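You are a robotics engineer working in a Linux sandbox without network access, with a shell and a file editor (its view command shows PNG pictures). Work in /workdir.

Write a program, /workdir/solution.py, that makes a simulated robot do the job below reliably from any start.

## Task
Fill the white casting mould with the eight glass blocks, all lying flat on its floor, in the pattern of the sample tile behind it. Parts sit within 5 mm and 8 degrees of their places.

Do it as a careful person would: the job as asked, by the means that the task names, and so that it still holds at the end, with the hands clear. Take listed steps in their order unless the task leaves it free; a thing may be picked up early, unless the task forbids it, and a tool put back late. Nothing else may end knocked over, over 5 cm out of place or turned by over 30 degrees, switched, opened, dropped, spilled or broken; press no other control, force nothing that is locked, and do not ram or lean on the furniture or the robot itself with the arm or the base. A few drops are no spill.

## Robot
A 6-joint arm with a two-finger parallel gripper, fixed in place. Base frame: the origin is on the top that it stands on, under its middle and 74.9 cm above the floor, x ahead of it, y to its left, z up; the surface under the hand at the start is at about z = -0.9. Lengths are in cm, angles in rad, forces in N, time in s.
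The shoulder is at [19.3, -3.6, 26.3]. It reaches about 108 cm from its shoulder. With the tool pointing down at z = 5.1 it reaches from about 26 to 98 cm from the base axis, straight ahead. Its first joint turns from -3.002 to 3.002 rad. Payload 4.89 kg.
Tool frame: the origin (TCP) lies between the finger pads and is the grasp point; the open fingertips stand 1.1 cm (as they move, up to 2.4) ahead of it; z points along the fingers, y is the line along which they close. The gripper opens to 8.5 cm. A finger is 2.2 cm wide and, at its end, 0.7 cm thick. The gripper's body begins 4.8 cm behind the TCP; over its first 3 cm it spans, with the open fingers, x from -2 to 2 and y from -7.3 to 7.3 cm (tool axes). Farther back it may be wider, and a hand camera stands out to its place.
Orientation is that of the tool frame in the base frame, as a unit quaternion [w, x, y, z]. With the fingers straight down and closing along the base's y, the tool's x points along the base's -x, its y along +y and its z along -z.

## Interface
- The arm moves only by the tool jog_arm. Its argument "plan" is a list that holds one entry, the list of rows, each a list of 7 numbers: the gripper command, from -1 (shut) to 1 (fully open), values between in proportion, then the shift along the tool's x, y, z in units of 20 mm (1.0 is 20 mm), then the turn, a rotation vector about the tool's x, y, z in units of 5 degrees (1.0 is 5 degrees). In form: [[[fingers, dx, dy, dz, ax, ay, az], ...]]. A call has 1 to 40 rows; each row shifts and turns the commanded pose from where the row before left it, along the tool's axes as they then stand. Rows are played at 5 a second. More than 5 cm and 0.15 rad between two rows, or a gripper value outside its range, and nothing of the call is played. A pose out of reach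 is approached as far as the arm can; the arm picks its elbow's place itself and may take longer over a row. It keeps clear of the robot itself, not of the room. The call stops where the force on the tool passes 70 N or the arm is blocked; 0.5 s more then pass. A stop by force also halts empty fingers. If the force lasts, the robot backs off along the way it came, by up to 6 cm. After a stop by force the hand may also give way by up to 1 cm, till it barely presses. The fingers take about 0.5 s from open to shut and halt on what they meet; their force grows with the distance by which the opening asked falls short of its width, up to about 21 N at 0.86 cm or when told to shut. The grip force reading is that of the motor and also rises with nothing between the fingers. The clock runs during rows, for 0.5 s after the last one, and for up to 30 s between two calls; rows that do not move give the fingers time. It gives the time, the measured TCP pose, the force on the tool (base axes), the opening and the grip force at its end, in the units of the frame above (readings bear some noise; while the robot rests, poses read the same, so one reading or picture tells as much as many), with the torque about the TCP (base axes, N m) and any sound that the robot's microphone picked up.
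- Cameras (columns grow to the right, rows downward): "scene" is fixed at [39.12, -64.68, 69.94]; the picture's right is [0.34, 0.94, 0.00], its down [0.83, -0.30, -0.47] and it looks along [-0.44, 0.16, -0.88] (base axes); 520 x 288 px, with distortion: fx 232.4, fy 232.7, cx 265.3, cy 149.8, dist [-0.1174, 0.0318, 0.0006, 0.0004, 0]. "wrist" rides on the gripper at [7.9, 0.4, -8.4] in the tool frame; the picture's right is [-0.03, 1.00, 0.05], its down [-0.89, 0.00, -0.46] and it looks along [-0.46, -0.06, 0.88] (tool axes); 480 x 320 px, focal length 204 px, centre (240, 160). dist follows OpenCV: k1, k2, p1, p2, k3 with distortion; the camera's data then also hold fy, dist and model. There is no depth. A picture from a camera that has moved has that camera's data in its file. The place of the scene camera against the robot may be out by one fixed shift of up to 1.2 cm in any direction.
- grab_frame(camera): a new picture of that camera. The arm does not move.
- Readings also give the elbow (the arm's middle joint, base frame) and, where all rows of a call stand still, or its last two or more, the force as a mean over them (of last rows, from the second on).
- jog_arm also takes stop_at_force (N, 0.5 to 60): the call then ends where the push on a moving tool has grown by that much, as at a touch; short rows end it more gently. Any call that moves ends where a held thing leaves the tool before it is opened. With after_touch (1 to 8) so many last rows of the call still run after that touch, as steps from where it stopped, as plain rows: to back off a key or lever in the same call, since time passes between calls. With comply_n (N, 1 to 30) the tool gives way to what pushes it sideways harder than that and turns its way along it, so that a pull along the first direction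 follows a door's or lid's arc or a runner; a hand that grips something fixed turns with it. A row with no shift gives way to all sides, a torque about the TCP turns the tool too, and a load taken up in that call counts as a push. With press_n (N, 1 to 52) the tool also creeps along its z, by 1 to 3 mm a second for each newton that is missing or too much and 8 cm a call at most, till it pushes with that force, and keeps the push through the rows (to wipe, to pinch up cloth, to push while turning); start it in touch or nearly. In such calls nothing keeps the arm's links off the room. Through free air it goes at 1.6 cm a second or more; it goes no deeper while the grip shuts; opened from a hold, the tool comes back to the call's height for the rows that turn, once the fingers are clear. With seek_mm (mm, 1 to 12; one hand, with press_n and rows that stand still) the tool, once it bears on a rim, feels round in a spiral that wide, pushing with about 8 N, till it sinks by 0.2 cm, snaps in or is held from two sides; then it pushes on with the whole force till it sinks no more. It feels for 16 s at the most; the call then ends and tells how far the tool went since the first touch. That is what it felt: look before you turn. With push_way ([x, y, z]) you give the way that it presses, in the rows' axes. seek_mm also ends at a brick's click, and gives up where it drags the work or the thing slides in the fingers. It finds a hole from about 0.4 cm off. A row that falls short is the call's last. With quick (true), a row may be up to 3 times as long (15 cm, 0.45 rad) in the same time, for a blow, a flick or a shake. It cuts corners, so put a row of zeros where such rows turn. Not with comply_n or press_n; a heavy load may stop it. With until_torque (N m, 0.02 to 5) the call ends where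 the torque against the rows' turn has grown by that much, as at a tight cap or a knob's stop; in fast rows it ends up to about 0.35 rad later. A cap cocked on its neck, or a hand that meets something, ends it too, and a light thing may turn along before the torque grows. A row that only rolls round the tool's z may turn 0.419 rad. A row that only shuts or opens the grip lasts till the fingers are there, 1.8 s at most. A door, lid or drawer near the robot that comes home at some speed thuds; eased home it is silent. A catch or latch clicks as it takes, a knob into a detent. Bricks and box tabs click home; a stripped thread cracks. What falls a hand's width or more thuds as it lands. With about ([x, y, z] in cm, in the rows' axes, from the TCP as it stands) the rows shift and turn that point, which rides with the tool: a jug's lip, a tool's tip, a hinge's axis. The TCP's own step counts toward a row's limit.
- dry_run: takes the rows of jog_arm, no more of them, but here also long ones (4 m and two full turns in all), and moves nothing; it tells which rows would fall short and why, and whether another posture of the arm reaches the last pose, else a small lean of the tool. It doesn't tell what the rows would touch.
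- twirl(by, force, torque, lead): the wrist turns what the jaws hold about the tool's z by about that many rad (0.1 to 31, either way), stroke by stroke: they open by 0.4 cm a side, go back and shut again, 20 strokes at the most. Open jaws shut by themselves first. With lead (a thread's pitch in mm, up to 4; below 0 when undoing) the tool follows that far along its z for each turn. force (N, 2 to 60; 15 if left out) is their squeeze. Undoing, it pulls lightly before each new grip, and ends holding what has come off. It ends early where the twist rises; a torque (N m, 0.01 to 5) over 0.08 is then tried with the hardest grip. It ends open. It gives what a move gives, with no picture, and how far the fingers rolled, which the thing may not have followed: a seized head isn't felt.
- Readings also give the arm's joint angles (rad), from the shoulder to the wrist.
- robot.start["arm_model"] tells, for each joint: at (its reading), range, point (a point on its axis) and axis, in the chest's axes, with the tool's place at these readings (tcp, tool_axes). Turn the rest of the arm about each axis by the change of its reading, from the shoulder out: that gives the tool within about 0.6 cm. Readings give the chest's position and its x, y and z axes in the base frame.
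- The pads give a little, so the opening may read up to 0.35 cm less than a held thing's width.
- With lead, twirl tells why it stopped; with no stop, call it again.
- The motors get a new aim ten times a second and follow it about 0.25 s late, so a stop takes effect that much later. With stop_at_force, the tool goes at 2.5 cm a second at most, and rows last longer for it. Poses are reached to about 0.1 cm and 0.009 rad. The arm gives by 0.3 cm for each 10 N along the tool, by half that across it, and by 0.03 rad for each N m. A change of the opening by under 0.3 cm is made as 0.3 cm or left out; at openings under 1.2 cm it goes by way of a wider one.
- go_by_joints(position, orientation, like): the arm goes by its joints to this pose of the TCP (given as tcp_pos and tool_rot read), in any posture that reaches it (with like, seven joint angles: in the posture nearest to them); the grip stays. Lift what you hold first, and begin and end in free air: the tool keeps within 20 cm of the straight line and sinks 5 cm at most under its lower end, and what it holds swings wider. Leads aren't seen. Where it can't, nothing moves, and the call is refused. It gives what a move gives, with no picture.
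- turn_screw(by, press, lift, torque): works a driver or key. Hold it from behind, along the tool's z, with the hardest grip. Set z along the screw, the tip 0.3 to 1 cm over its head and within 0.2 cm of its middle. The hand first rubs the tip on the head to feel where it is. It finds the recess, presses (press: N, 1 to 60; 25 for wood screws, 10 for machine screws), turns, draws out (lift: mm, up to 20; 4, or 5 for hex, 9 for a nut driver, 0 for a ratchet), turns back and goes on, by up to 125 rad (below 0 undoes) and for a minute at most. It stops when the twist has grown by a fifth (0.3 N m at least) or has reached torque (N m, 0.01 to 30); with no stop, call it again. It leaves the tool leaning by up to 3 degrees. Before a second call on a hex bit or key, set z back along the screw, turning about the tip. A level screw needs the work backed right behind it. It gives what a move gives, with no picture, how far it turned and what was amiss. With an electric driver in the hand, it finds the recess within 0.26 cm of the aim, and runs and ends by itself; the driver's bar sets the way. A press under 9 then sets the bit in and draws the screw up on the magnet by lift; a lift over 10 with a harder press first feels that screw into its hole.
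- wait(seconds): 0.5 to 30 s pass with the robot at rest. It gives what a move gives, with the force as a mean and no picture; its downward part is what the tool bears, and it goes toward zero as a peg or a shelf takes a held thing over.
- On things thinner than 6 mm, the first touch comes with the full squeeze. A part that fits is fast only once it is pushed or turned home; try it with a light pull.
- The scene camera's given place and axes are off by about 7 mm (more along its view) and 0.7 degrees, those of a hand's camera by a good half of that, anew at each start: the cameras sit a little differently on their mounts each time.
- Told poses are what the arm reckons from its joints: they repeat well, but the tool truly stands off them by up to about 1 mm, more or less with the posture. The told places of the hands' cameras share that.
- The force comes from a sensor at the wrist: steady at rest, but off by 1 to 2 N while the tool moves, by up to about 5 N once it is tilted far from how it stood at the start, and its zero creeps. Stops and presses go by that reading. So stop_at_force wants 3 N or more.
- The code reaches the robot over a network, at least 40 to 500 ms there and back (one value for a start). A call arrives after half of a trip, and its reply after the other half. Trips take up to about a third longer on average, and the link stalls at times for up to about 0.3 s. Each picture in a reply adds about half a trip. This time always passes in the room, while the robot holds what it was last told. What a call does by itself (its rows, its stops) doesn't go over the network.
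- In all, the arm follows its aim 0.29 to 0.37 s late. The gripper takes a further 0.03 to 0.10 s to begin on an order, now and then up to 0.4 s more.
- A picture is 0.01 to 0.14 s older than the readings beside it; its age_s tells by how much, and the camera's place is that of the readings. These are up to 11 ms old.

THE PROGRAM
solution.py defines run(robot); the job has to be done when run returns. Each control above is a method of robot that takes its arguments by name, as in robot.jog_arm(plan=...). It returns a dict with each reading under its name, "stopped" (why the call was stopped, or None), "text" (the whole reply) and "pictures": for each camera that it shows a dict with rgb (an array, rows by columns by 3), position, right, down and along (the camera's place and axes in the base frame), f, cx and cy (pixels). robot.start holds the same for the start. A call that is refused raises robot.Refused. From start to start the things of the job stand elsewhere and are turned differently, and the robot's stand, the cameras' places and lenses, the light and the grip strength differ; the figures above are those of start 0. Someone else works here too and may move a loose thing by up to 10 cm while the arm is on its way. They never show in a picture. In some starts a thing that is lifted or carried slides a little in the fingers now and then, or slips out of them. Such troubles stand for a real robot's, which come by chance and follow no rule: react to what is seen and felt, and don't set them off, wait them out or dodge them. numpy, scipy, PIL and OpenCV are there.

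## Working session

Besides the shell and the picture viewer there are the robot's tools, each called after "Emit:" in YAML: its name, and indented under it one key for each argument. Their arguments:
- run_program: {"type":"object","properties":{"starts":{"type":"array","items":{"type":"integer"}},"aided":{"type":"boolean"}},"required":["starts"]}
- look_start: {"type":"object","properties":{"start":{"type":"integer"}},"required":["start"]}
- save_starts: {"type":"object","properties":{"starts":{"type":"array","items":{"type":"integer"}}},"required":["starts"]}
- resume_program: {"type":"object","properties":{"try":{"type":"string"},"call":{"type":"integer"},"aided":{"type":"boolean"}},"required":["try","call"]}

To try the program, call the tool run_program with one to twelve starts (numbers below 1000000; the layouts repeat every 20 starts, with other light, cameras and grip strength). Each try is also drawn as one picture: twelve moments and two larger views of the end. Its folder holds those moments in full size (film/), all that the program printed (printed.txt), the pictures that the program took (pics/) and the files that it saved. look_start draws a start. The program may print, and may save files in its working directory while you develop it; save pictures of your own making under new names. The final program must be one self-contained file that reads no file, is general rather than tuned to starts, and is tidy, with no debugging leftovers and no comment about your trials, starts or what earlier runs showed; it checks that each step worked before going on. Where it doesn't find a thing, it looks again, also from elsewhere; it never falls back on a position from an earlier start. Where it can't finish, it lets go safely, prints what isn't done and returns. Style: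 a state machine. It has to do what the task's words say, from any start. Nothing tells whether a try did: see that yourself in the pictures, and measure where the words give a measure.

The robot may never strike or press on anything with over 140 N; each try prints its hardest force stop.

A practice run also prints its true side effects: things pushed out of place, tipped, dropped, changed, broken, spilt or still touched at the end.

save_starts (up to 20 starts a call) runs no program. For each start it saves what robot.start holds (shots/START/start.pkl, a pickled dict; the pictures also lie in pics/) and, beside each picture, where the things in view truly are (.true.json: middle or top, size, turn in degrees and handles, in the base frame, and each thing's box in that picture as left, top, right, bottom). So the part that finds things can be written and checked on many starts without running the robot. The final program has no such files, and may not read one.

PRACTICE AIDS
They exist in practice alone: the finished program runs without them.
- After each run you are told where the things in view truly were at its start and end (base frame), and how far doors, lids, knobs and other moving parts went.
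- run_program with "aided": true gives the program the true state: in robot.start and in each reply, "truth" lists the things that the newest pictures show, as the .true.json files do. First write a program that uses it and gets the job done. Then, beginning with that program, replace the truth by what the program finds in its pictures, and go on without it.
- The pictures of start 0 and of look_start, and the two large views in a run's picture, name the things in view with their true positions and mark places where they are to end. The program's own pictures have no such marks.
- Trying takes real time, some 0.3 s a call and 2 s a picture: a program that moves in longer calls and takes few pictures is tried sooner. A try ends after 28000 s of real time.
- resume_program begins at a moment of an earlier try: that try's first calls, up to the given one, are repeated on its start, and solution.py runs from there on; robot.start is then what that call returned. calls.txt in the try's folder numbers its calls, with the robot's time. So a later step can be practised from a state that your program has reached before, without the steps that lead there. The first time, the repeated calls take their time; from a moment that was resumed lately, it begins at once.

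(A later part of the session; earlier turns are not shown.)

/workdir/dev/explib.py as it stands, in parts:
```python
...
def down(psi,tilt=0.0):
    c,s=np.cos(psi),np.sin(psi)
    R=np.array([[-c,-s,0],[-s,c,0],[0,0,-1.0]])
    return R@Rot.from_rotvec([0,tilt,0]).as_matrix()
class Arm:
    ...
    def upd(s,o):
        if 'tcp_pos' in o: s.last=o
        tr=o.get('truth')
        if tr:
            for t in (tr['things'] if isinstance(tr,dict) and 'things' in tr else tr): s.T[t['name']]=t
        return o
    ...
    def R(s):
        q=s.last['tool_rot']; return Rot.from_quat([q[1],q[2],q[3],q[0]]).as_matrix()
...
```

View /workdir/v/a.png

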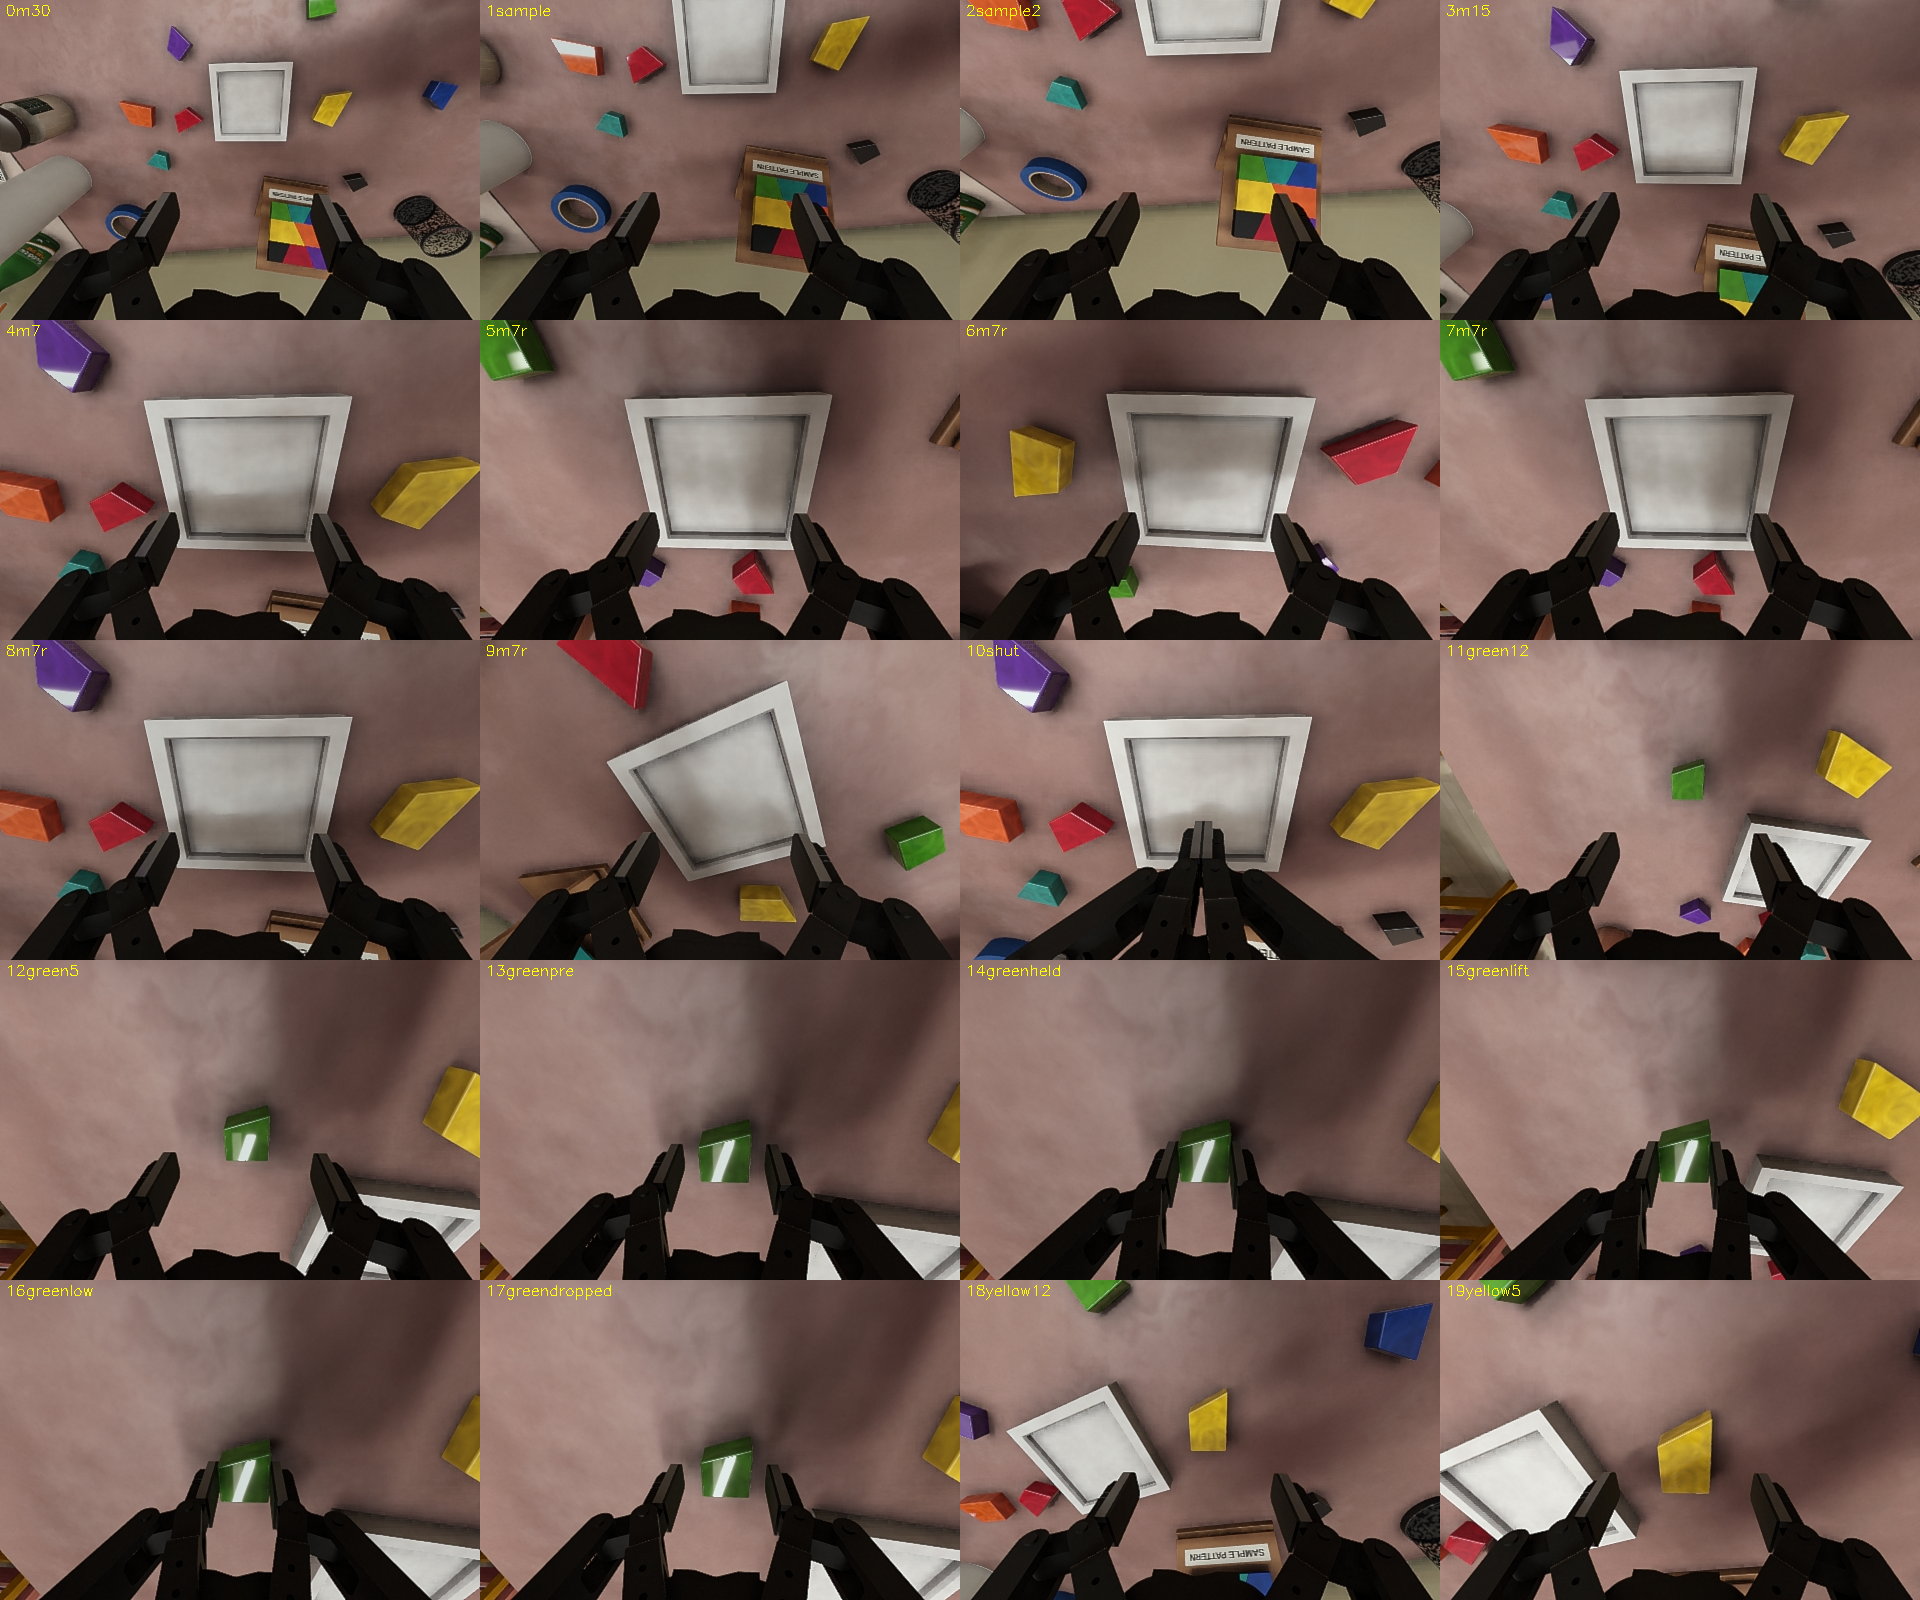

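```bash
cd /workdir; python3 -c "
import pickle,cv2,numpy as np
V=pickle.load(open('runs/004_start0/views.pkl','rb'))
def crop(i,x,y,w,h,s): return cv2.resize(V[i]['pic']['rgb'][y:y+h,x:x+w,::-1],None,fx=s,fy=s,interpolation=cv2.INTER_CUBIC)
a=crop(4,130,60,240,180,5); b=crop(2,250,100,120,180,5)
c=np.hstack([crop(15,205,145,90,90,5),crop(22,205,135,90,90,5),crop(19,200,125,90,90,5),crop(6,360,80,112,112,4)[:450,:450] if 0 else cv2.resize(crop(6,355,80,112,112,4),(450,450))])
cv2.imwrite('v/a.png',np.vstack([np.hstack([a,b]),c]))
np.set_printoptions(precision=4,suppress=True,linewidth=200)
for v in V[:14]:
    w=v['pic'];R=v['R']
    print(v['tag'],R.T@(w['position']-v['p']),R.T@w['along'],R.T@w['right'],w['f'],w['age_s'],w['position'])
print([v['tag'] for v in V])
"
```

```text
m30 [ 7.904   0.466  -8.4225] [-0.4648 -0.0572  0.8835] [-0.0314  0.9984  0.0482] 204.3 0.132 [ 13.22 -51.53  38.4 ]
sample [ 7.8953  0.4179 -8.401 ] [-0.4636 -0.0581  0.8842] [-0.0292  0.9983  0.0503] 204.3 0.121 [ 22.76 -54.58  32.41]
sample2 [ 7.9301  0.4666 -8.3631] [-0.4645 -0.0576  0.8836] [-0.0313  0.9983  0.0488] 204.3 0.131 [ 20.7  -54.    25.76]
m15 [ 7.892   0.4327 -8.4134] [-0.4648 -0.0574  0.8835] [-0.0315  0.9983  0.0483] 204.3 0.13 [ 13.21 -51.59  23.37]
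m7 [ 7.9223  0.4468 -8.3979] [-0.4646 -0.0575  0.8837] [-0.0318  0.9983  0.0483] 204.3 0.13 [ 13.24 -51.51  15.36]
m7r [ 7.8804  0.4424 -8.4125] [-0.461  -0.0589  0.8854] [-0.0311  0.9982  0.0502] 204.3 0.136 [ 23.38 -46.99  15.44]
m7r [ 7.932   0.4375 -8.39  ] [-0.4633 -0.0615  0.8841] [-0.0303  0.9981  0.0535] 204.3 0.106 [ 28.07 -56.97  15.39]
m7r [ 7.9151  0.4549 -8.4034] [-0.4615 -0.0579  0.8852] [-0.0305  0.9984  0.0494] 204.3 0.132 [ 23.47 -46.99  15.35]
m7r [ 7.8756  0.4337 -8.39  ] [-0.465  -0.0569  0.8835] [-0.0305  0.9983  0.0483] 204.3 0.105 [ 13.19 -51.58  15.32]
m7r [ 7.8804  0.4431 -8.396 ] [-0.4649 -0.059   0.8834] [-0.0308  0.9983  0.0505] 204.3 0.113 [ 15.24 -60.24  15.49]
shut [ 7.9105  0.438  -8.4222] [-0.4642 -0.0579  0.8838] [-0.0293  0.9983  0.0499] 204.3 0.108 [ 13.17 -51.53  15.34]
green12 [ 7.8976  0.4295 -8.4042] [-0.4618 -0.0585  0.8851] [-0.0295  0.9983  0.0508] 204.3 0.114 [ 11.43 -31.72  20.27]
green5 [ 7.8998  0.4302 -8.417 ] [-0.4619 -0.0578  0.885 ] [-0.0298  0.9983  0.0497] 204.3 0.137 [ 11.41 -31.76  13.38]
greenpre [ 7.9057  0.4281 -8.3912] [-0.4624 -0.0591  0.8847] [-0.0294  0.9982  0.0512] 204.3 0.127 [ 11.48 -31.81  11.07]
['m30', 'sample', 'sample2', 'm15', 'm7', 'm7r', 'm7r', 'm7r', 'm7r', 'm7r', 'shut', 'green12', 'green5', 'greenpre', 'greenheld', 'greenlift', 'greenlow', 'greendropped', 'yellow12', 'yellow5', 'yellowpre', 'yellowheld', 'yellowlift', 'yellowlow', 'yellowdropped', 'purple12', 'purple5', 'red12', 'red5', 'orange12', 'orange5', 'teal12', 'teal5']
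```

View /workdir/v/a.png

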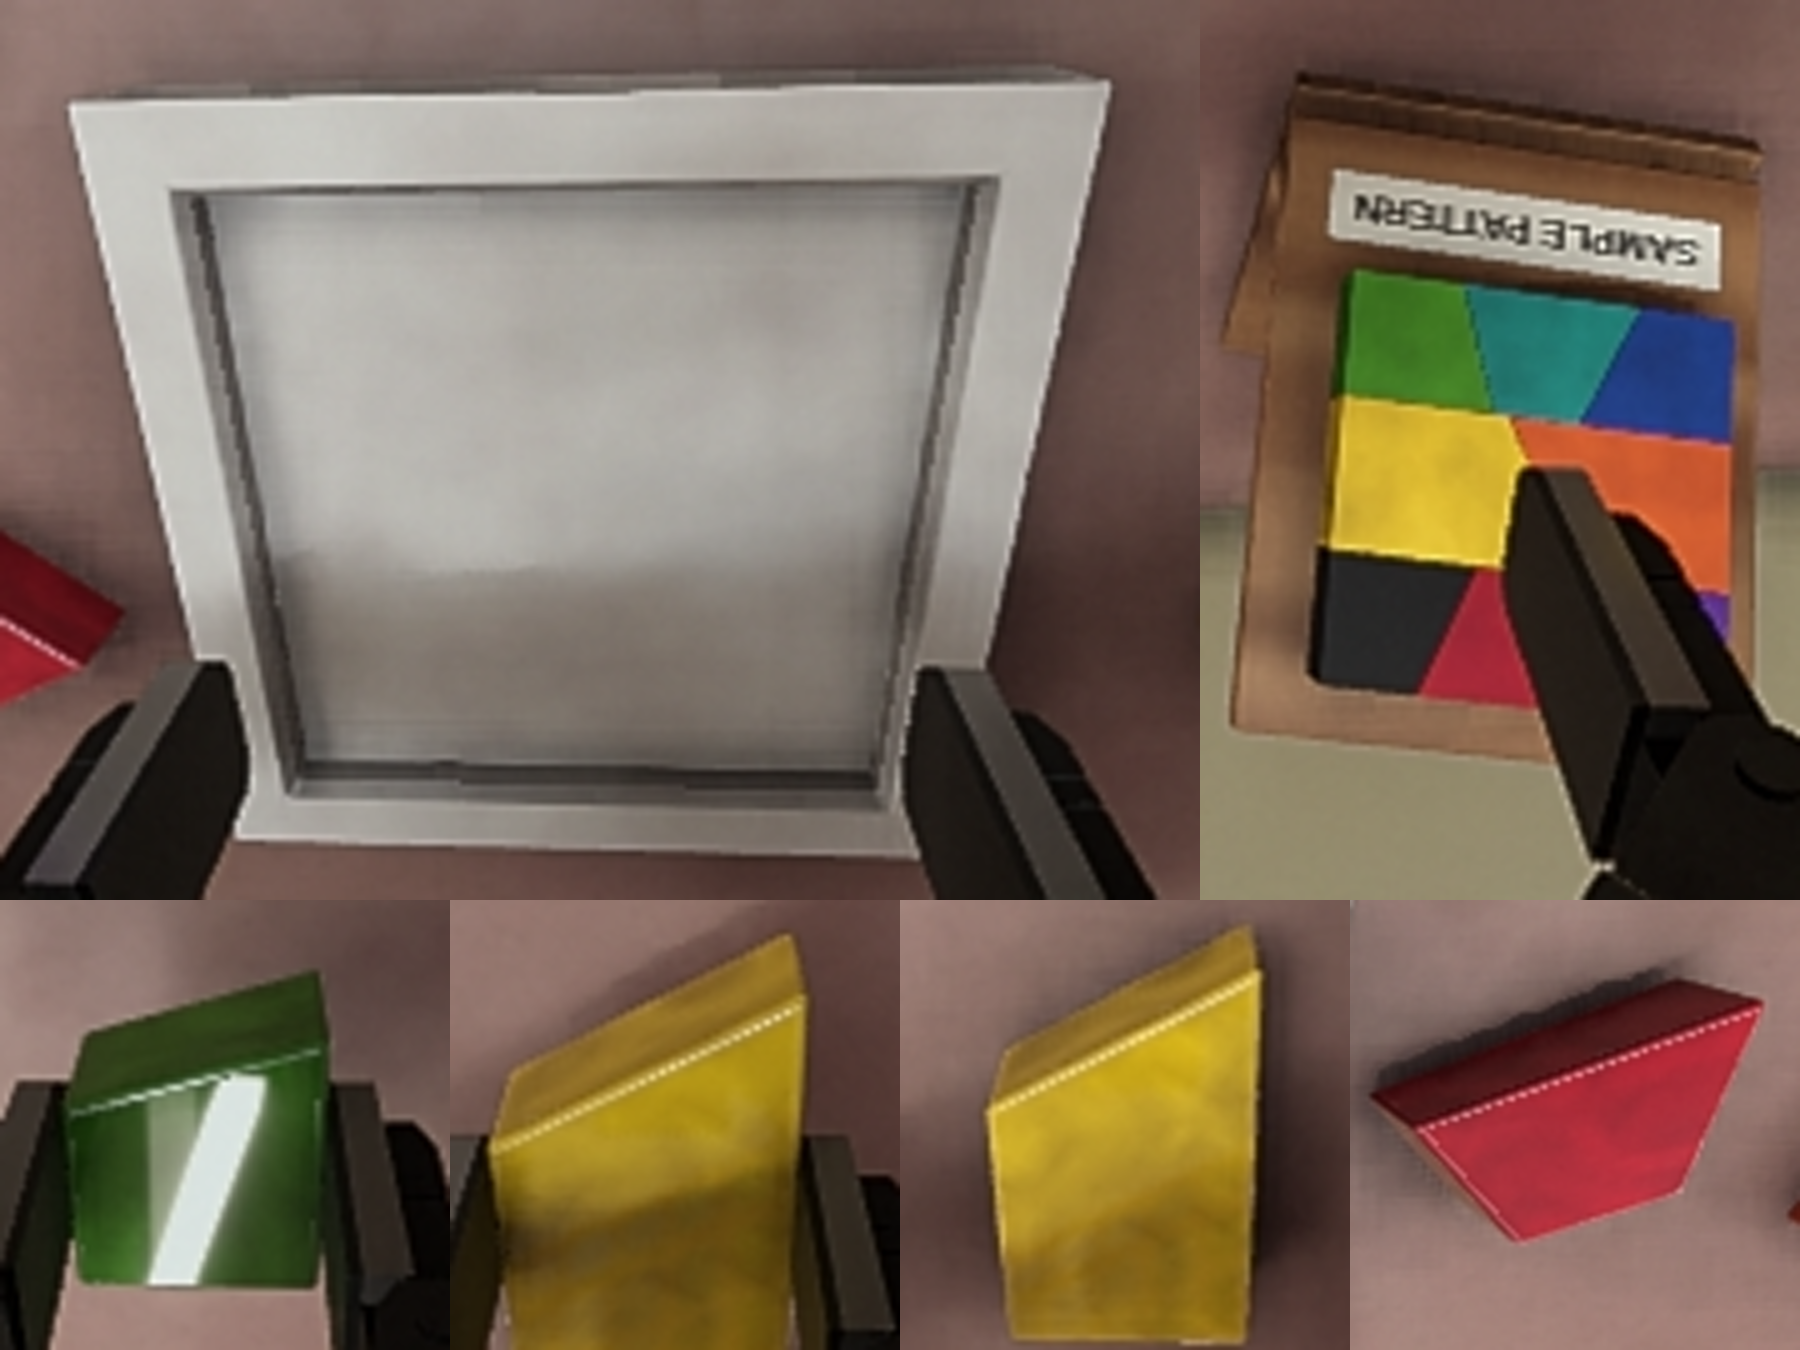

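View /workdir/runs/004_start0/film.png

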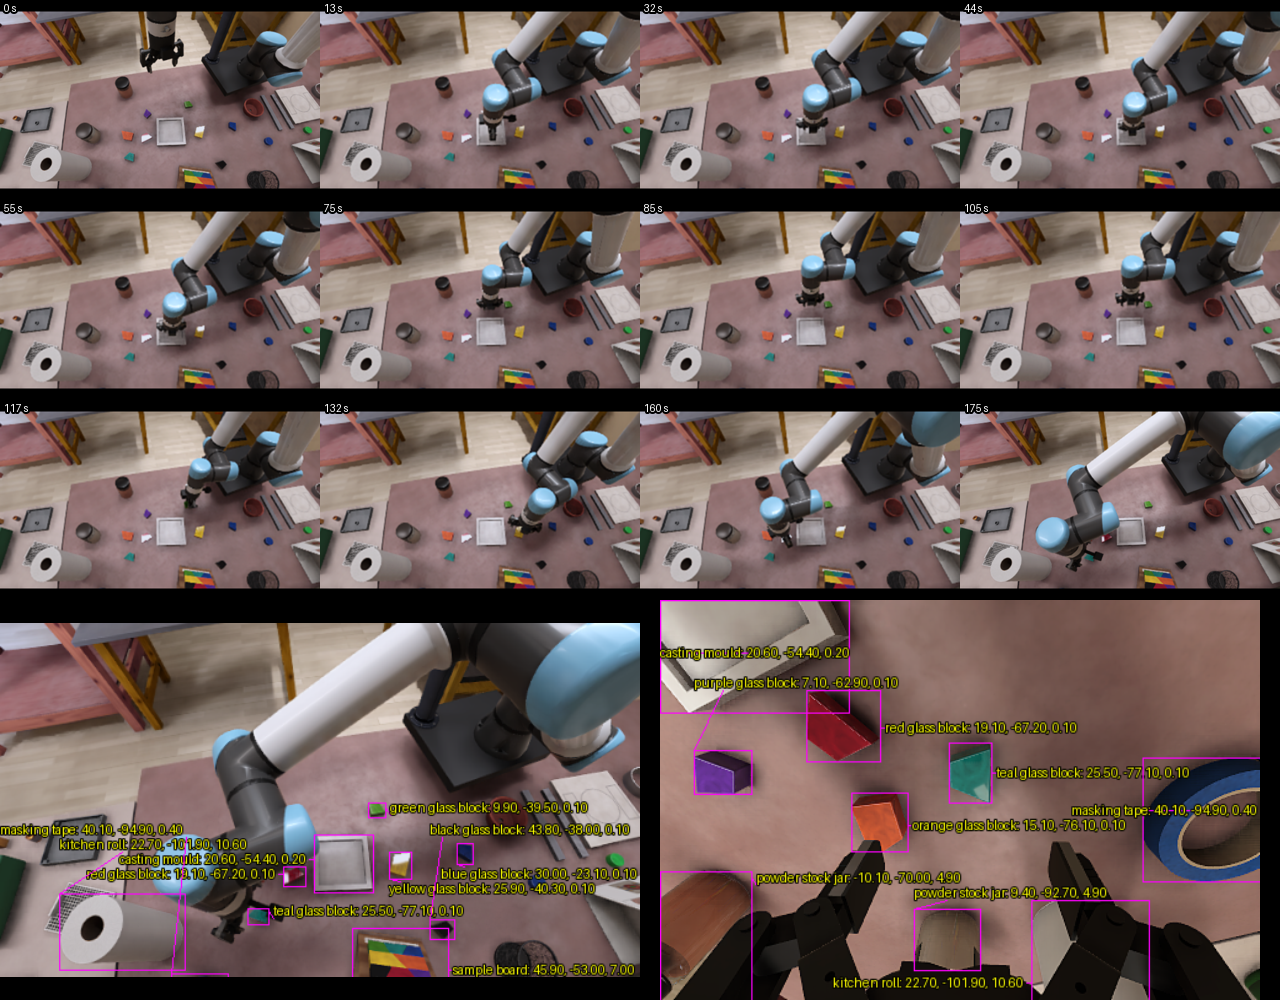

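```bash
cd /workdir; cat > dev/fit0.py <<'EOF'
import pickle,cv2,numpy as np,sys
from scipy.spatial.transform import Rotation as Rot
from scipy.optimize import least_squares
from scipy.ndimage import map_coordinates
np.set_printoptions(precision=3,suppress=True,linewidth=200)
def cam(v,cal):
    w=v['pic']; A=np.array([w['right'],w['down'],w['along']]).T
    return w['position']+v['R']@cal[:3], A@Rot.from_rotvec(cal[3:6]).as_matrix(), w['f']*(1+cal[6])
def proj(v,cal,P):
    p,A,f=cam(v,cal); Q=(P-p)@A
    return Q[...,:2]/Q[...,2:]*f+[239.5,159.5]
def back(v,cal,uv,z):
    p,A,f=cam(v,cal); d=np.c_[(np.atleast_2d(uv)-[239.5,159.5])/f,np.ones(len(np.atleast_2d(uv)))]@A.T
    return p+d*((z-p[2])/d[:,2:])
def sq(m,h,z):
    c,s=np.cos(m[2]),np.sin(m[2]); q=np.array([[-1,-1],[1,-1],[1,1],[-1,1]])*h
    return np.c_[q@np.array([[c,s],[-s,c]])+m[:2],np.full(4,z)]
def edges(m):
    E=[]
    for h in m[4:6]:
        q=sq(m,h,m[3]); E+=[(q[i],q[(i+1)%4]) for i in range(4)]
    return np.array(E)
if __name__=='__main__':
  V=pickle.load(open(sys.argv[1],'rb'))
  T=V[0]['T']['casting mould']
  U=[v for v in V if v['tag'][0]=='m' or v['tag'].startswith('sample')]
  dark=np.max([v['pic']['rgb'].max(2) for v in U],0)<90
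  fm=cv2.dilate(dark.astype(np.uint8),np.ones((13,13)))>0
  m=np.array([*T['centre'][:2],np.radians(T['yaw']),T['foot_top_z'][1],T['size'][0]/2,T['size'][0]/2*0.81]);cal=np.zeros(7)
  for it,rad in enumerate((6,5,3,2,1.5,1.5)):
    obs=[]
    for v in U:
        g=v['pic']['rgb'].astype(np.float32).min(2); E=proj(v,cal,edges(m)); o=[];idx=[]
        ctr=E.mean((0,1))
        for k,(a,b) in enumerate(E):
            if it<1 and k>3: continue
            t=np.linspace(.08,.92,30)[:,None]; P=a+(b-a)*t; n=np.array([(b-a)[1],-(b-a)[0]]);n/=np.linalg.norm(n)
            if (n@(ctr-a)>0)!=(k<4): n=-n
            s=np.arange(-rad-.5,rad+.51,.25); S=P[:,None]+s[None,:,None]*n
            I=map_coordinates(g,[S[...,1],S[...,0]],order=3,mode='nearest'); G=I[:,4:]-I[:,:-4]; s=s[2:-2]
            j=G.argmax(1)
            for i in range(len(P)):
                if 0<j[i]<len(s)-1 and G[i,j[i]]>8 and 5<P[i,0]<474 and 5<P[i,1]<314 and not fm[int(P[i,1]),int(P[i,0])]:
                    y0,y1,y2=G[i,j[i]-1:j[i]+2]; o.append(P[i]+n*(s[j[i]]+.25*.5*(y0-y2)/(y0-2*y1+y2))); idx.append(k)
        obs.append((np.array(o),np.array(idx)))
    def res(x,sep=False):
        r=[]
        for v,(o,idx) in zip(U,obs):
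            E=proj(v,x[6:],edges(x[:6]))[idx]; d=E[:,1]-E[:,0]; e=o-E[:,0]
            r.append((d[:,0]*e[:,1]-d[:,1]*e[:,0])/np.linalg.norm(d,axis=1))
        if sep: return r
        return np.r_[np.concatenate(r),(x[3]-T['foot_top_z'][1])*100,x[6:9]/.3*.3,x[9:12]/.007*.3,x[12]*float(sys.argv[2])]
    x=least_squares(res,np.r_[m,cal],loss='soft_l1',f_scale=.3,x_scale='jac').x; m,cal=x[:6],x[6:]
    print(m,np.degrees(m[2]),cal[:3],np.degrees(cal[3:6]),cal[6])
  for v,r,(o,idx) in zip(U,res(x,True),obs):
    print(v['tag'],len(r),round(r.std(),2),np.array([np.median(r[idx==k]) if (idx==k).any() else np.nan for k in range(8)]))
  pickle.dump((m,cal),open('dev/cal0.pkl','wb'))
EOF
python3 dev/fit0.py runs/004_start0/views.pkl 10000;python3 dev/fit0.py runs/004_start0/views.pkl 1
```

```text
[ 20.698 -54.388  -1.892   1.3     7.043   2.329] -108.37975211010959 [ 0.345  0.258 -0.69 ] [ 0.285 -0.537 -0.098] 5.780838250830962e-06
[  20.691  -54.394   -1.892    1.299    7.04  -324.517] -108.396451792196 [ 0.65   0.239 -0.664] [-0.255 -0.481 -0.124] 1.7988448830267352e-06
[  20.699  -54.398   -1.889    1.301    6.97  -530.452] -108.21595908471676 [ 0.626  0.108 -0.547] [-0.471 -0.074 -0.155] -1.115909515922649e-05
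[    20.707    -54.397     -1.89       1.3        6.99  111440.996] -108.30740147168274 [ 0.71   0.155 -0.579] [-0.712 -0.189 -0.112] -1.3426295949872183e-05
[      20.711      -54.396       -1.891        1.3          6.997 -1566531.795] -108.34996088776415 [ 0.733  0.178 -0.594] [-0.77 -0.24 -0.11] -1.305026837663009e-05
[      20.711      -54.396       -1.891        1.3          7.001 -9399339.14 ] -108.33682574718007 [ 0.746  0.175 -0.597] [-0.802 -0.233 -0.118] -1.1975839294443818e-05
m30 109 0.43 [-1.142 -0.349  0.01  -0.517    nan    nan    nan    nan]
sample 70 0.53 [   nan -0.136  0.185 -1.091    nan    nan    nan    nan]
sample2 38 0.31 [   nan -0.178  0.006  0.804    nan    nan    nan    nan]
m15 114 0.59 [-0.805  0.159 -0.033  0.737    nan    nan    nan    nan]
m7 100 0.47 [ 0.397  0.061 -0.334  0.784    nan    nan    nan    nan]
m7r 102 0.51 [ 0.82  -0.256 -0.166 -0.424    nan    nan    nan    nan]
m7r 105 0.45 [-0.244  0.706 -0.369  0.037    nan    nan    nan    nan]
m7r 103 0.4 [ 0.097 -0.593  0.448  0.056    nan    nan    nan    nan]
m7r 101 0.38 [ 0.024  0.064 -0.405  0.436    nan    nan    nan    nan]
m7r 98 0.46 [-0.717  0.103  0.316 -0.395    nan    nan    nan    nan]
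[ 20.701 -54.389  -1.892   1.3     7.044 102.649] -108.37777426618263 [ 0.372  0.257 -0.795] [ 0.341 -0.516 -0.097] 0.0062776059676898964
[ 20.7   -54.398  -1.891   1.3     6.964 124.684] -108.32370208199983 [ 0.581  0.198 -0.421] [-0.596 -0.247 -0.147] -0.011438208296015023
[ 20.7   -54.399  -1.892   1.3     6.962  85.181] -108.37932180799406 [ 0.552  0.126 -0.18 ] [-0.824 -0.161 -0.072] -0.02260019518784355
[  20.693  -54.395   -1.894    1.299    6.95  9868.536] -108.49921857688548 [ 0.519  0.265 -0.396] [-0.48  -0.431 -0.045] -0.01399079333607921
[    20.706    -54.397     -1.894      1.3        6.959 -59348.436] -108.49233503656872 [ 0.568  0.204 -0.291] [-0.751 -0.29  -0.057] -0.0180074957345636
[    20.705    -54.397     -1.895      1.3        6.964 541987.168] -108.54741473984681 [ 0.562  0.175 -0.196] [-0.84  -0.283  0.009] -0.022182663994446156
m30 120 0.22 [-0.206 -0.009 -0.019  0.177    nan    nan    nan    nan]
sample 72 0.2 [   nan -0.032 -0.089 -0.169    nan    nan    nan    nan]
sample2 34 0.23 [   nan -0.412  0.019    nan    nan    nan    nan    nan]
m15 92 0.45 [-0.26   0.509  0.276  1.083    nan    nan    nan    nan]
m7 96 0.38 [ 0.398 -0.091 -0.159  0.632    nan    nan    nan    nan]
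m7r 101 0.47 [ 0.708 -0.092 -0.17  -0.417    nan    nan    nan    nan]
m7r 99 0.35 [-0.117  0.51  -0.276 -0.07     nan    nan    nan    nan]
m7r 102 0.38 [-0.114 -0.409  0.302  0.092    nan    nan    nan    nan]
m7r 100 0.35 [-0.003 -0.123 -0.204  0.362    nan    nan    nan    nan]
m7r 95 0.53 [-0.719  0.078  0.329 -0.066    nan    nan    nan    nan]
```

```bash
cd /workdir; python3 - <<'EOF'
s=open('dev/fit0.py').read()
s=s.replace("return Q[...,:2]/Q[...,2:]*f+[239.5,159.5]","u=Q[...,:2]/Q[...,2:]\n    return u*(1+cal[7]*(u**2).sum(-1,keepdims=True))*f+[239.5,159.5]+cal[8:10]*200")
s=s.replace("cal=np.zeros(7)","cal=np.zeros(10)").replace("x[12]*float(sys.argv[2])]","x[12:16]*np.array(eval(sys.argv[2])),(x[5]/x[4]-.81)*10]")
s=s.replace("(6,5,3,2,1.5,1.5)","(6,3,2,2,1.5,1.5)")
open('dev/fit0.py','w').write(s)
EOF
for w in "[1e4,1e4,1e4,1e4]" "[1,1e4,1e4,1e4]" "[1e4,1,1e4,1e4]" "[1,1,1,1]"; do python3 dev/fit0.py runs/004_start0/views.pkl $w | tail -11; python3 -c "
import pickle;print(pickle.load(open('dev/cal0.pkl','rb'))[1].round(4))"; done
```

```text
[ 20.69  -54.394  -1.892   1.299   7.037   5.846] -108.39988578730355 [ 0.652  0.237 -0.659] [-0.273 -0.475 -0.122] 2.0071273668730354e-06
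m30 240 0.47 [ 0.027 -0.045  0.031  0.238  0.035 -0.244 -1.269  0.014]
sample 151 0.39 [   nan  0.082  0.197 -0.07     nan  0.097  0.124 -0.29 ]
sample2 78 0.21 [   nan -0.188 -0.059  0.313    nan -0.123 -0.078  0.425]
m15 239 0.22 [-0.214  0.133  0.257 -0.007 -0.093  0.184 -0.001 -0.015]
m7 211 0.18 [ 0.096 -0.088  0.048  0.155  0.155 -0.044  0.113  0.136]
m7r 212 0.29 [ 0.348  0.102 -0.392 -0.315  0.258  0.032 -0.101 -0.094]
m7r 205 0.3 [-0.094 -0.048  0.036 -0.017 -0.06   0.304 -0.015 -0.134]
m7r 212 0.28 [-0.229 -0.346 -0.132  0.173 -0.238 -0.379  0.147  0.303]
m7r 212 0.21 [-0.257 -0.076  0.026 -0.155 -0.042  0.011  0.089 -0.156]
m7r 219 0.16 [ 0.149  0.093  0.155  0.266  0.067 -0.054  0.155 -0.027]
[ 0.652   0.2369 -0.6587 -0.0048 -0.0083 -0.0021  0.     -0.      0.
 -0.    ]
[ 20.69  -54.394  -1.892   1.299   7.037   5.846] -108.39801409341206 [ 0.657  0.236 -0.679] [-0.261 -0.47  -0.123] 0.0011519849192287031
m30 240 0.47 [-0.003 -0.07   0.022  0.225  0.011 -0.261 -1.274 -0.   ]
sample 151 0.4 [   nan  0.066  0.209 -0.087    nan  0.088  0.141 -0.3  ]
sample2 78 0.21 [   nan -0.188 -0.049  0.31     nan -0.119 -0.067  0.419]
m15 239 0.22 [-0.226  0.113  0.238 -0.024 -0.104  0.171 -0.015 -0.029]
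m7 211 0.18 [ 0.096 -0.072  0.031  0.171  0.152 -0.027  0.104  0.137]
m7r 212 0.29 [ 0.353  0.089 -0.375 -0.315  0.28   0.026 -0.1   -0.098]
m7r 205 0.3 [-0.104 -0.038  0.033 -0.004 -0.063  0.313 -0.022 -0.113]
m7r 212 0.28 [-0.218 -0.365 -0.122  0.175 -0.222 -0.384  0.149  0.3  ]
m7r 212 0.2 [-0.256 -0.072  0.01  -0.138 -0.045  0.027  0.083 -0.153]
m7r 219 0.16 [ 0.15   0.095  0.143  0.248  0.077 -0.053  0.148 -0.037]
[ 0.6573  0.2364 -0.6792 -0.0046 -0.0082 -0.0021  0.0012 -0.      0.
 -0.    ]
[ 20.69  -54.394  -1.892   1.298   7.037   5.844] -108.39690896356458 [ 0.644  0.235 -0.636] [-0.285 -0.475 -0.124] 2.699055188812598e-06
m30 240 0.46 [ 0.039 -0.049  0.059  0.232  0.045 -0.228 -1.225  0.024]
sample 152 0.4 [   nan  0.155  0.221 -0.029    nan  0.19   0.165 -0.248]
sample2 80 0.23 [   nan -0.181 -0.098  0.377    nan -0.031 -0.109  0.464]
m15 239 0.22 [-0.212  0.124  0.26  -0.019 -0.097  0.19   0.017 -0.025]
m7 211 0.18 [ 0.097 -0.101  0.043  0.153  0.155 -0.049  0.113  0.124]
m7r 212 0.29 [ 0.339  0.105 -0.387 -0.316  0.253  0.034 -0.11  -0.096]
m7r 205 0.3 [-0.09  -0.047  0.039 -0.027 -0.057  0.297 -0.018 -0.142]
m7r 212 0.28 [-0.239 -0.351 -0.134  0.178 -0.243 -0.376  0.139  0.305]
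m7r 212 0.21 [-0.256 -0.089  0.022 -0.155 -0.043  0.005  0.092 -0.163]
m7r 219 0.16 [ 0.143  0.088  0.146  0.26   0.058 -0.054  0.154 -0.029]
[ 0.6439  0.2349 -0.6362 -0.005  -0.0083 -0.0022  0.     -0.0042  0.
  0.    ]
[ 20.69  -54.394  -1.892   1.299   7.038   5.843] -108.3929850226495 [ 0.646  0.231 -0.657] [-0.317 -0.398 -0.118] 0.001661685981336575
m30 240 0.45 [ 0.002 -0.073  0.035  0.199  0.019 -0.241 -1.236 -0.011]
sample 151 0.39 [   nan  0.141  0.238 -0.046    nan  0.182  0.196 -0.156]
sample2 80 0.22 [   nan -0.232 -0.066  0.341    nan -0.007 -0.102  0.479]
m15 239 0.22 [-0.232  0.09   0.224 -0.046 -0.112  0.183 -0.014 -0.065]
m7 211 0.18 [ 0.102 -0.097  0.025  0.193  0.154 -0.029  0.087  0.131]
m7r 212 0.29 [ 0.345  0.074 -0.36  -0.3    0.283  0.027 -0.117 -0.104]
m7r 205 0.3 [-0.084 -0.014  0.023 -0.016 -0.046  0.298 -0.039 -0.11 ]
m7r 212 0.28 [-0.229 -0.366 -0.108  0.175 -0.215 -0.384  0.136  0.301]
m7r 212 0.2 [-0.262 -0.086 -0.006 -0.117 -0.055  0.026  0.07  -0.165]
m7r 219 0.16 [ 0.152  0.096  0.143  0.215  0.052 -0.043  0.164 -0.055]
[ 0.6465  0.2308 -0.6567 -0.0055 -0.007  -0.0021  0.0017 -0.0062  0.0013
  0.001 ]
```

```bash
cd /workdir; cat > dev/prof.py <<'EOF'
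import sys; sys.path.insert(0,'dev')
from fit0 import *
V=pickle.load(open('runs/004_start0/views.pkl','rb')); m,cal=pickle.load(open('dev/cal0.pkl','rb'))
rows=[]
for v in V[3:11]+V[18:20]+V[25:29]:
  g=v['pic']['rgb'].astype(np.float32).min(2); p,A,f=cam(v,cal)
  for k in range(4):
    a=m[2]+k*np.pi/2; n=np.array([np.cos(a),np.sin(a),0]); t=np.array([-n[1],n[0],0]); c=np.array([m[0],m[1],m[3]])
    hs=np.arange(3.8,6.6,0.01); ts=np.linspace(-4,3,40)
    P=c+hs[None,:,None]*n+ts[:,None,None]*t; uv=proj(v,cal,P)
    if uv.min()<0 or uv[...,0].max()>479 or uv[...,1].max()>230: continue
    I=np.median(map_coordinates(g,[uv[...,1],uv[...,0]],order=3),0)
    slope=(m[5]-(p-c)@n)/(p[2]-m[3])
    rows.append((slope,I))
rows.sort(key=lambda r:r[0])
img=np.zeros((900,280*4),np.uint8)
for s,I in rows:
    y=int(100+s*600)
    if 0<y<890: img[y:y+10]=np.repeat(np.clip(I,0,255),4)[None]
    G=np.gradient(I); j=[i for i in range(1,len(G)-1) if abs(G[i])>.9 and abs(G[i])>=abs(G[i-1]) and abs(G[i])>abs(G[i+1])]
    print(round(s,2),[(round(3.8+i*.01,2),int(G[i]*10)) for i in j])
cv2.imwrite('v/a.png',img)
EOF
python3 dev/prof.py
```

```text
-0.64 [(5.84, 15), (5.89, 17), (5.93, 12)]
-0.19 [(5.34, -11), (5.49, -10), (5.72, -67), (5.85, 136), (5.94, -10)]
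-0.19 [(5.73, -51), (5.83, 122)]
-0.19 [(5.61, -9), (5.74, -67), (5.84, 115), (5.97, -15)]
-0.18 [(5.53, -16), (5.61, 14), (5.73, -33), (5.78, -9), (5.88, 73), (5.96, -17)]
-0.18 [(5.49, -16), (5.57, 15), (5.69, -21), (5.73, -26), (5.84, 64), (5.93, -14)]
-0.18 [(5.17, -10), (5.32, -9), (5.64, -23), (5.72, 55), (5.86, 34), (5.94, -9)]
-0.13 [(5.7, -19), (5.83, 84), (5.93, -9)]
-0.12 [(5.72, -64), (5.87, 104)]
-0.12 [(5.2, -9), (5.69, -63), (5.72, -56), (5.83, 117), (5.9, 36), (5.93, -12), (5.97, -21), (6.0, -12)]
-0.08 [(5.46, -10), (5.64, -37), (5.66, -35), (5.7, -38), (5.83, 75)]
0.06 [(5.6, -50), (5.63, -34), (5.69, 60), (5.78, -20), (5.87, 67), (5.91, 51)]
0.09 [(5.28, -15), (5.35, -9), (5.56, -73), (5.62, 61), (5.64, 60), (5.74, -26), (5.84, 79)]
0.14 [(5.22, -10), (5.24, -10), (5.3, -9), (5.34, -10), (5.43, 10), (5.52, -106), (5.63, 69), (5.71, -24), (5.84, 92), (5.97, -9)]
0.23 [(5.41, -37), (5.57, 34), (5.63, 19), (5.81, 41), (5.84, 48), (5.92, 16), (5.95, -10), (6.0, -10)]
0.28 [(5.26, 13), (5.38, -60), (5.41, -73), (5.44, -67), (5.57, 37), (5.61, 42), (5.7, -14), (5.86, 73), (5.89, 68), (5.96, 24), (6.02, -17)]
0.36 [(5.32, -9), (5.37, -26), (5.42, -24), (5.45, -16), (5.53, 40), (5.56, 41), (5.67, -15), (5.74, 20), (5.77, 29), (5.81, 42), (5.85, 36), (5.92, 21)]
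0.36 [(5.23, 10), (5.34, -39), (5.4, -42), (5.58, 46), (5.64, -13), (5.67, -16), (5.72, -13), (5.76, 10), (5.84, 46), (5.87, 56)]
0.36 [(4.84, -9), (5.32, -22), (5.36, -25), (5.39, -18), (5.42, -28), (5.49, 19), (5.54, 41), (5.62, -10), (5.65, -12), (5.67, -15), (5.7, -10), (5.77, -17), (5.84, 52), (5.95, -10)]
0.36 [(5.26, -16), (5.29, -13), (5.34, -26), (5.39, -15), (5.48, 33), (5.5, 33), (5.55, 45), (5.64, -16), (5.77, 50), (5.81, 52), (5.86, 11), (5.9, -22), (5.92, 11)]
0.37 [(5.28, -18), (5.31, -13), (5.35, -27), (5.4, -23), (5.42, -23), (5.51, 40), (5.53, 39), (5.61, -15), (5.66, -10), (5.8, 38), (5.85, 34), (5.88, 22)]
0.37 [(5.23, 12), (5.32, -104), (5.36, -82), (5.47, 24), (5.52, 62), (5.65, -15), (5.69, -17), (5.84, 76), (5.98, -63), (6.03, -51)]
0.42 [(5.22, -17), (5.25, -11), (5.27, 9), (5.3, -32), (5.33, -34), (5.38, -16), (5.51, 46), (5.61, -13), (5.64, -12), (5.8, 27), (5.83, 30), (5.88, 12), (5.91, -24), (6.02, -9), (6.43, -22)]
0.42 [(5.2, 13), (5.3, -84), (5.35, -66), (5.48, 15), (5.53, 57), (5.56, 50), (5.66, -17), (5.72, -10), (5.85, 78), (5.88, 73)]
0.43 [(5.12, 11), (5.27, -89), (5.32, -50), (5.36, -15), (5.43, 21), (5.51, 53), (5.6, -15), (5.66, -13), (5.83, 83)]
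0.43 [(5.3, -63), (5.33, -59), (5.41, 9), (5.45, 25), (5.54, 59), (5.68, -9), (5.84, 65)]
0.44 [(4.79, -9), (5.28, -79), (5.38, 11), (5.44, 24), (5.5, 57), (5.54, 63), (5.61, -9), (5.63, -10), (5.68, -9), (5.83, 76)]
0.44 [(4.82, -9), (5.17, 10), (5.26, -64), (5.3, -64), (5.32, -58), (5.36, -33), (5.45, 18), (5.48, 24), (5.53, 59), (5.61, -9), (5.81, 62), (5.84, 64)]
0.64 [(5.07, -12), (5.19, -20), (5.26, -18), (5.28, -18), (5.5, 25), (5.85, 41)]
0.65 [(5.06, -15), (5.15, -24), (5.44, 20), (5.5, 15), (5.54, 9), (5.88, 30)]
0.67 [(3.83, -60), (3.88, -49), (3.93, -57), (4.08, -16), (4.18, -15), (4.9, -11), (4.93, 11), (4.97, -37), (5.01, 14), (5.07, -46), (5.15, 24), (5.2, 20), (5.23, -9), (5.26, 18), (5.3, -32), (5.39, -20), (5.43, -20), (5.47, -12)]
0.97 [(4.63, 11), (4.79, -62), (4.85, -84), (5.03, 15), (5.07, 13), (5.23, 9), (5.32, 36), (5.35, 32), (5.4, 26), (5.85, 62), (6.03, -9), (6.07, -9)]
0.97 [(4.68, 16), (4.72, 13), (4.81, -70), (4.84, -80), (4.91, -73), (5.05, 20), (5.35, 42), (5.61, 11), (5.73, 15), (5.82, 54), (5.85, 61)]
0.98 [(4.31, -11), (4.59, 14), (4.65, 17), (4.76, -77), (4.8, -81), (4.83, -75), (4.99, 18), (5.14, -9), (5.2, 13), (5.3, 41), (5.66, 9), (5.75, 52), (5.79, 61), (5.84, 41), (5.87, 35), (5.99, -9), (6.01, -9)]
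0.98 [(4.7, 16), (4.77, -33), (4.79, -32), (4.85, -39), (4.88, -43), (5.01, 12), (5.04, 11), (5.35, 22), (5.4, 25), (5.87, 52), (6.03, -17)]
0.99 [(4.69, 14), (4.77, -28), (4.85, -45), (5.0, 11), (5.05, 10), (5.34, 20), (5.39, 19), (5.87, 49), (6.02, -17)]
0.99 [(4.18, -12), (4.88, -13), (4.92, -47), (4.95, -28), (5.04, 14), (5.36, 23), (5.5, -38), (5.54, -26)]
1.23 [(4.67, -64), (4.7, -58), (4.9, 9), (4.92, 10), (5.27, 39), (5.88, 37)]
```

```bash
cd /workdir; cat dev/explib.py > solution.py; cat >> solution.py <<'EOF'
def run(robot):
    a=Arm(robot)
    cp,cR=a.p,down(0)
    def mv(d,hold=1,n=None,**kw):
        nonlocal cp
        d=np.array(d,float); n=n or int(max(1,np.ceil(np.linalg.norm(d)/3)))
        rows=[[1,*(cR.T@d/n/2),0,0,0]]*n+[[1,0,0,0,0,0,0]]*hold
        o=a.upd(robot.jog_arm(plan=[[[float(x) for x in r] for r in rows]],**kw)); cp=cp+d
        print(d,hold,kw,'err',a.p-cp,np.degrees(Rot.from_matrix(cR.T@a.R).as_rotvec()),o['ft_force'],o['moment'],o['stopped'])
    mv([10,0,-15])
    for d in ([0,0,-3],[0,0,-1],[0,0,-.3],[0,0,-.1],[0.03,0,0],[0,0.01,0],[0,0,0],[0,0,1]):
        for i in range(6):
            mv(np.array(d)*(1 if i<3 or abs(d[2])<2 else -1))
    for i in range(5): mv([0,0,-1],hold=0,n=5,stop_at_force=4)
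    for i in range(5): mv([0,0,1],hold=0); o=a.upd(robot.wait(seconds=1)); print('   wait',a.p-cp,o['ft_force'])
    for i in range(5): mv([0,0,1],hold=6)
    print(robot.dry_run(plan=[[[1,-10,0,0,0,0,0],[1,-60,0,0,0,0,0]]]))
    print(robot.dry_run(plan=[[[1,-10,0,0,0,0,0]]]))
    print(robot.dry_run(plan=[[[1,0,0,0,0,0,-30]]]))
    print(robot.grab_frame(camera='scene').keys())
EOF
```

```text
(no output)
```

Emit:
run_program:
  starts: [20]
  aided: true

```text
start 20: the program ran to its end; ended at 93 s after 73 calls; force stops 0; side effects: none; picture: runs/005_start20/film.png
truly, at the start (base frame, cm): casting mould middle [20.6, -54.4, 0.2], turned -109.0 degrees; blue glass block middle [29.9, -23.1, 0.1], turned -31.0 degrees; teal glass block middle [25.5, -77.1, 0.1], turned 52.0 degrees; green glass block middle [9.8, -39.5, 0.1], turned -99.0 degrees; orange glass block middle [15.1, -76.1, 0.1], turned -120.0 degrees; yellow glass block middle [25.7, -40.5, 0.1], turned -39.0 degrees; purple glass block middle [7.1, -62.9, 0.1], turned -153.0 degrees; red glass block middle [19.1, -67.2, 0.1], turned -82.0 degrees; black glass block middle [43.8, -38.0, 0.1], turned 18.0 degrees; powder stock jar middle [-10.1, -70.0, 4.9], turned -75.0 degrees
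truly, at the end (base frame, cm): casting mould middle [20.6, -54.4, 0.2], turned -109.0 degrees; blue glass block middle [29.9, -23.1, 0.1], turned -31.0 degrees; teal glass block middle [25.5, -77.1, 0.1], turned 52.0 degrees; green glass block middle [9.8, -39.5, 0.1], turned -99.0 degrees; orange glass block middle [15.1, -76.1, 0.1], turned -120.0 degrees; yellow glass block middle [25.7, -40.5, 0.1], turned -39.0 degrees; purple glass block middle [7.1, -62.9, 0.1], turned -153.0 degrees; red glass block middle [19.1, -67.2, 0.1], turned -82.0 degrees; black glass block middle [43.8, -38.0, 0.1], turned 18.0 degrees; powder stock jar middle [-10.1, -70.0, 4.9], turned -75.0 degrees; sample board middle [45.9, -53.0, 7.0], turned -119.0 degrees; powder stock jar middle [9.4, -92.7, 4.9], turned -43.0 degrees
k jar', 'centre': [-10.1, -70.0, 4.9], 'size': [7.7, 7.7, 11.6], 'yaw': -75.0, 'tilt': 0, 'foot_top_z': [-0.9, 10.7]}, {'name': 'sample board', 'centre': [45.9, -53.0, 7.0], 'size': [14.8, 12.0, 15.9], 'yaw': -119.0, 'tilt': 0, 'foot_top_z': [-0.9, 15.0]}, {'name': 'powder stock jar', 'centre': [9.4, -92.7, 4.9], 'size': [7.7, 7.7, 11.6], 'yaw': -43.0, 'tilt': 0, 'foot_top_z': [-0.9, 10.7]}], 'pictures': {}}
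{'stopped': None, 'text': 'would fall short: row 1 (row 1: joint 6 at its end (1 is at the shoulder); short by 0.2 cm and 1.239 rad; another posture of the arm reaches the last pose)', 'would fall short': 'row 1 (row 1: joint 6 at its end (1 is at the shoulder); short by 0.2 cm and 1.239 rad; another posture of the arm reaches the last pose)', 'truth': [{'name': 'casting mould', 'centre': [20.6, -54.4, 0.2], 'size': [14.1, 14.1, 2.2], 'yaw': -109.0, 'tilt': 0, 'foot_top_z': [-0.9, 1.3]}, {'name': 'blue glass block', 'centre': [29.9, -23.1, 0.1], 'size': [4.3, 3.4, 2.0], 'yaw': -31.0, 'tilt': 0, 'foot_top_z': [-0.9, 1.1]}, {'name': 'teal glass block', 'centre': [25.5, -77.1, 0.1], 'size': [5.1, 3.4, 2.0], 'yaw': 52.0, 'tilt': 0, 'foot_top_z': [-0.9, 1.1]}, {'name': 'green glass block', 'centre': [9.8, -39.5, 0.1], 'size': [4.2, 3.4, 2.0], 'yaw': -99.0, 'tilt': 0, 'foot_top_z': [-0.9, 1.1]}, {'name': 'orange glass block', 'centre': [15.1, -76.1, 0.1], 'size': [6.4, 4.0, 2.0], 'yaw': -120.0, 'tilt': 0, 'foot_top_z': [-0.9, 1.1]}, {'name': 'yellow glass block', 'centre': [25.7, -40.5, 0.1], 'size': [6.7, 4.0, 2.0], 'yaw': -39.0, 'tilt': 0, 'foot_top_z': [-0.9, 1.1]}, {'name': 'purple glass block', 'centre': [7.1, -62.9, 0.1], 'size': [4.0, 3.4, 2.0], 'yaw': -153.0, 'tilt': 0, 'foot_top_z': [-0.9, 1.1]}, {'name': 'red glass block', 'centre': [19.1, -67.2, 0.1], 'size': [5.8, 3.4, 2.0], 'yaw': -82.0, 'tilt': 0, 'foot_top_z': [-0.9, 1.1]}, {'name': 'black glass block', 'centre': [43.8, -38.0, 0.1], 'size': [4.0, 3.4, 2.0], 'yaw': 18.0, 'tilt': 0, 'foot_top_z': [-0.9, 1.1]}, {'name': 'powder stock jar', 'centre': [-10.1, -70.0, 4.9], 'size': [7.7, 7.7, 11.6], 'yaw': -75.0, 'tilt': 0, 'foot_top_z': [-0.9, 10.7]}, {'name': 'sample board', 'centre': [45.9, -53.0, 7.0], 'size': [14.8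, 12.0, 15.9], 'yaw': -119.0, 'tilt': 0, 'foot_top_z': [-0.9, 15.0]}, {'name': 'powder stock jar', 'centre': [9.4, -92.7, 4.9], 'size': [7.7, 7.7, 11.6], 'yaw': -43.0, 'tilt': 0, 'foot_top_z': [-0.9, 10.7]}], 'pictures': {}}
dict_keys(['stopped', 'text', 'taken', 'truth', 'pictures'])
```

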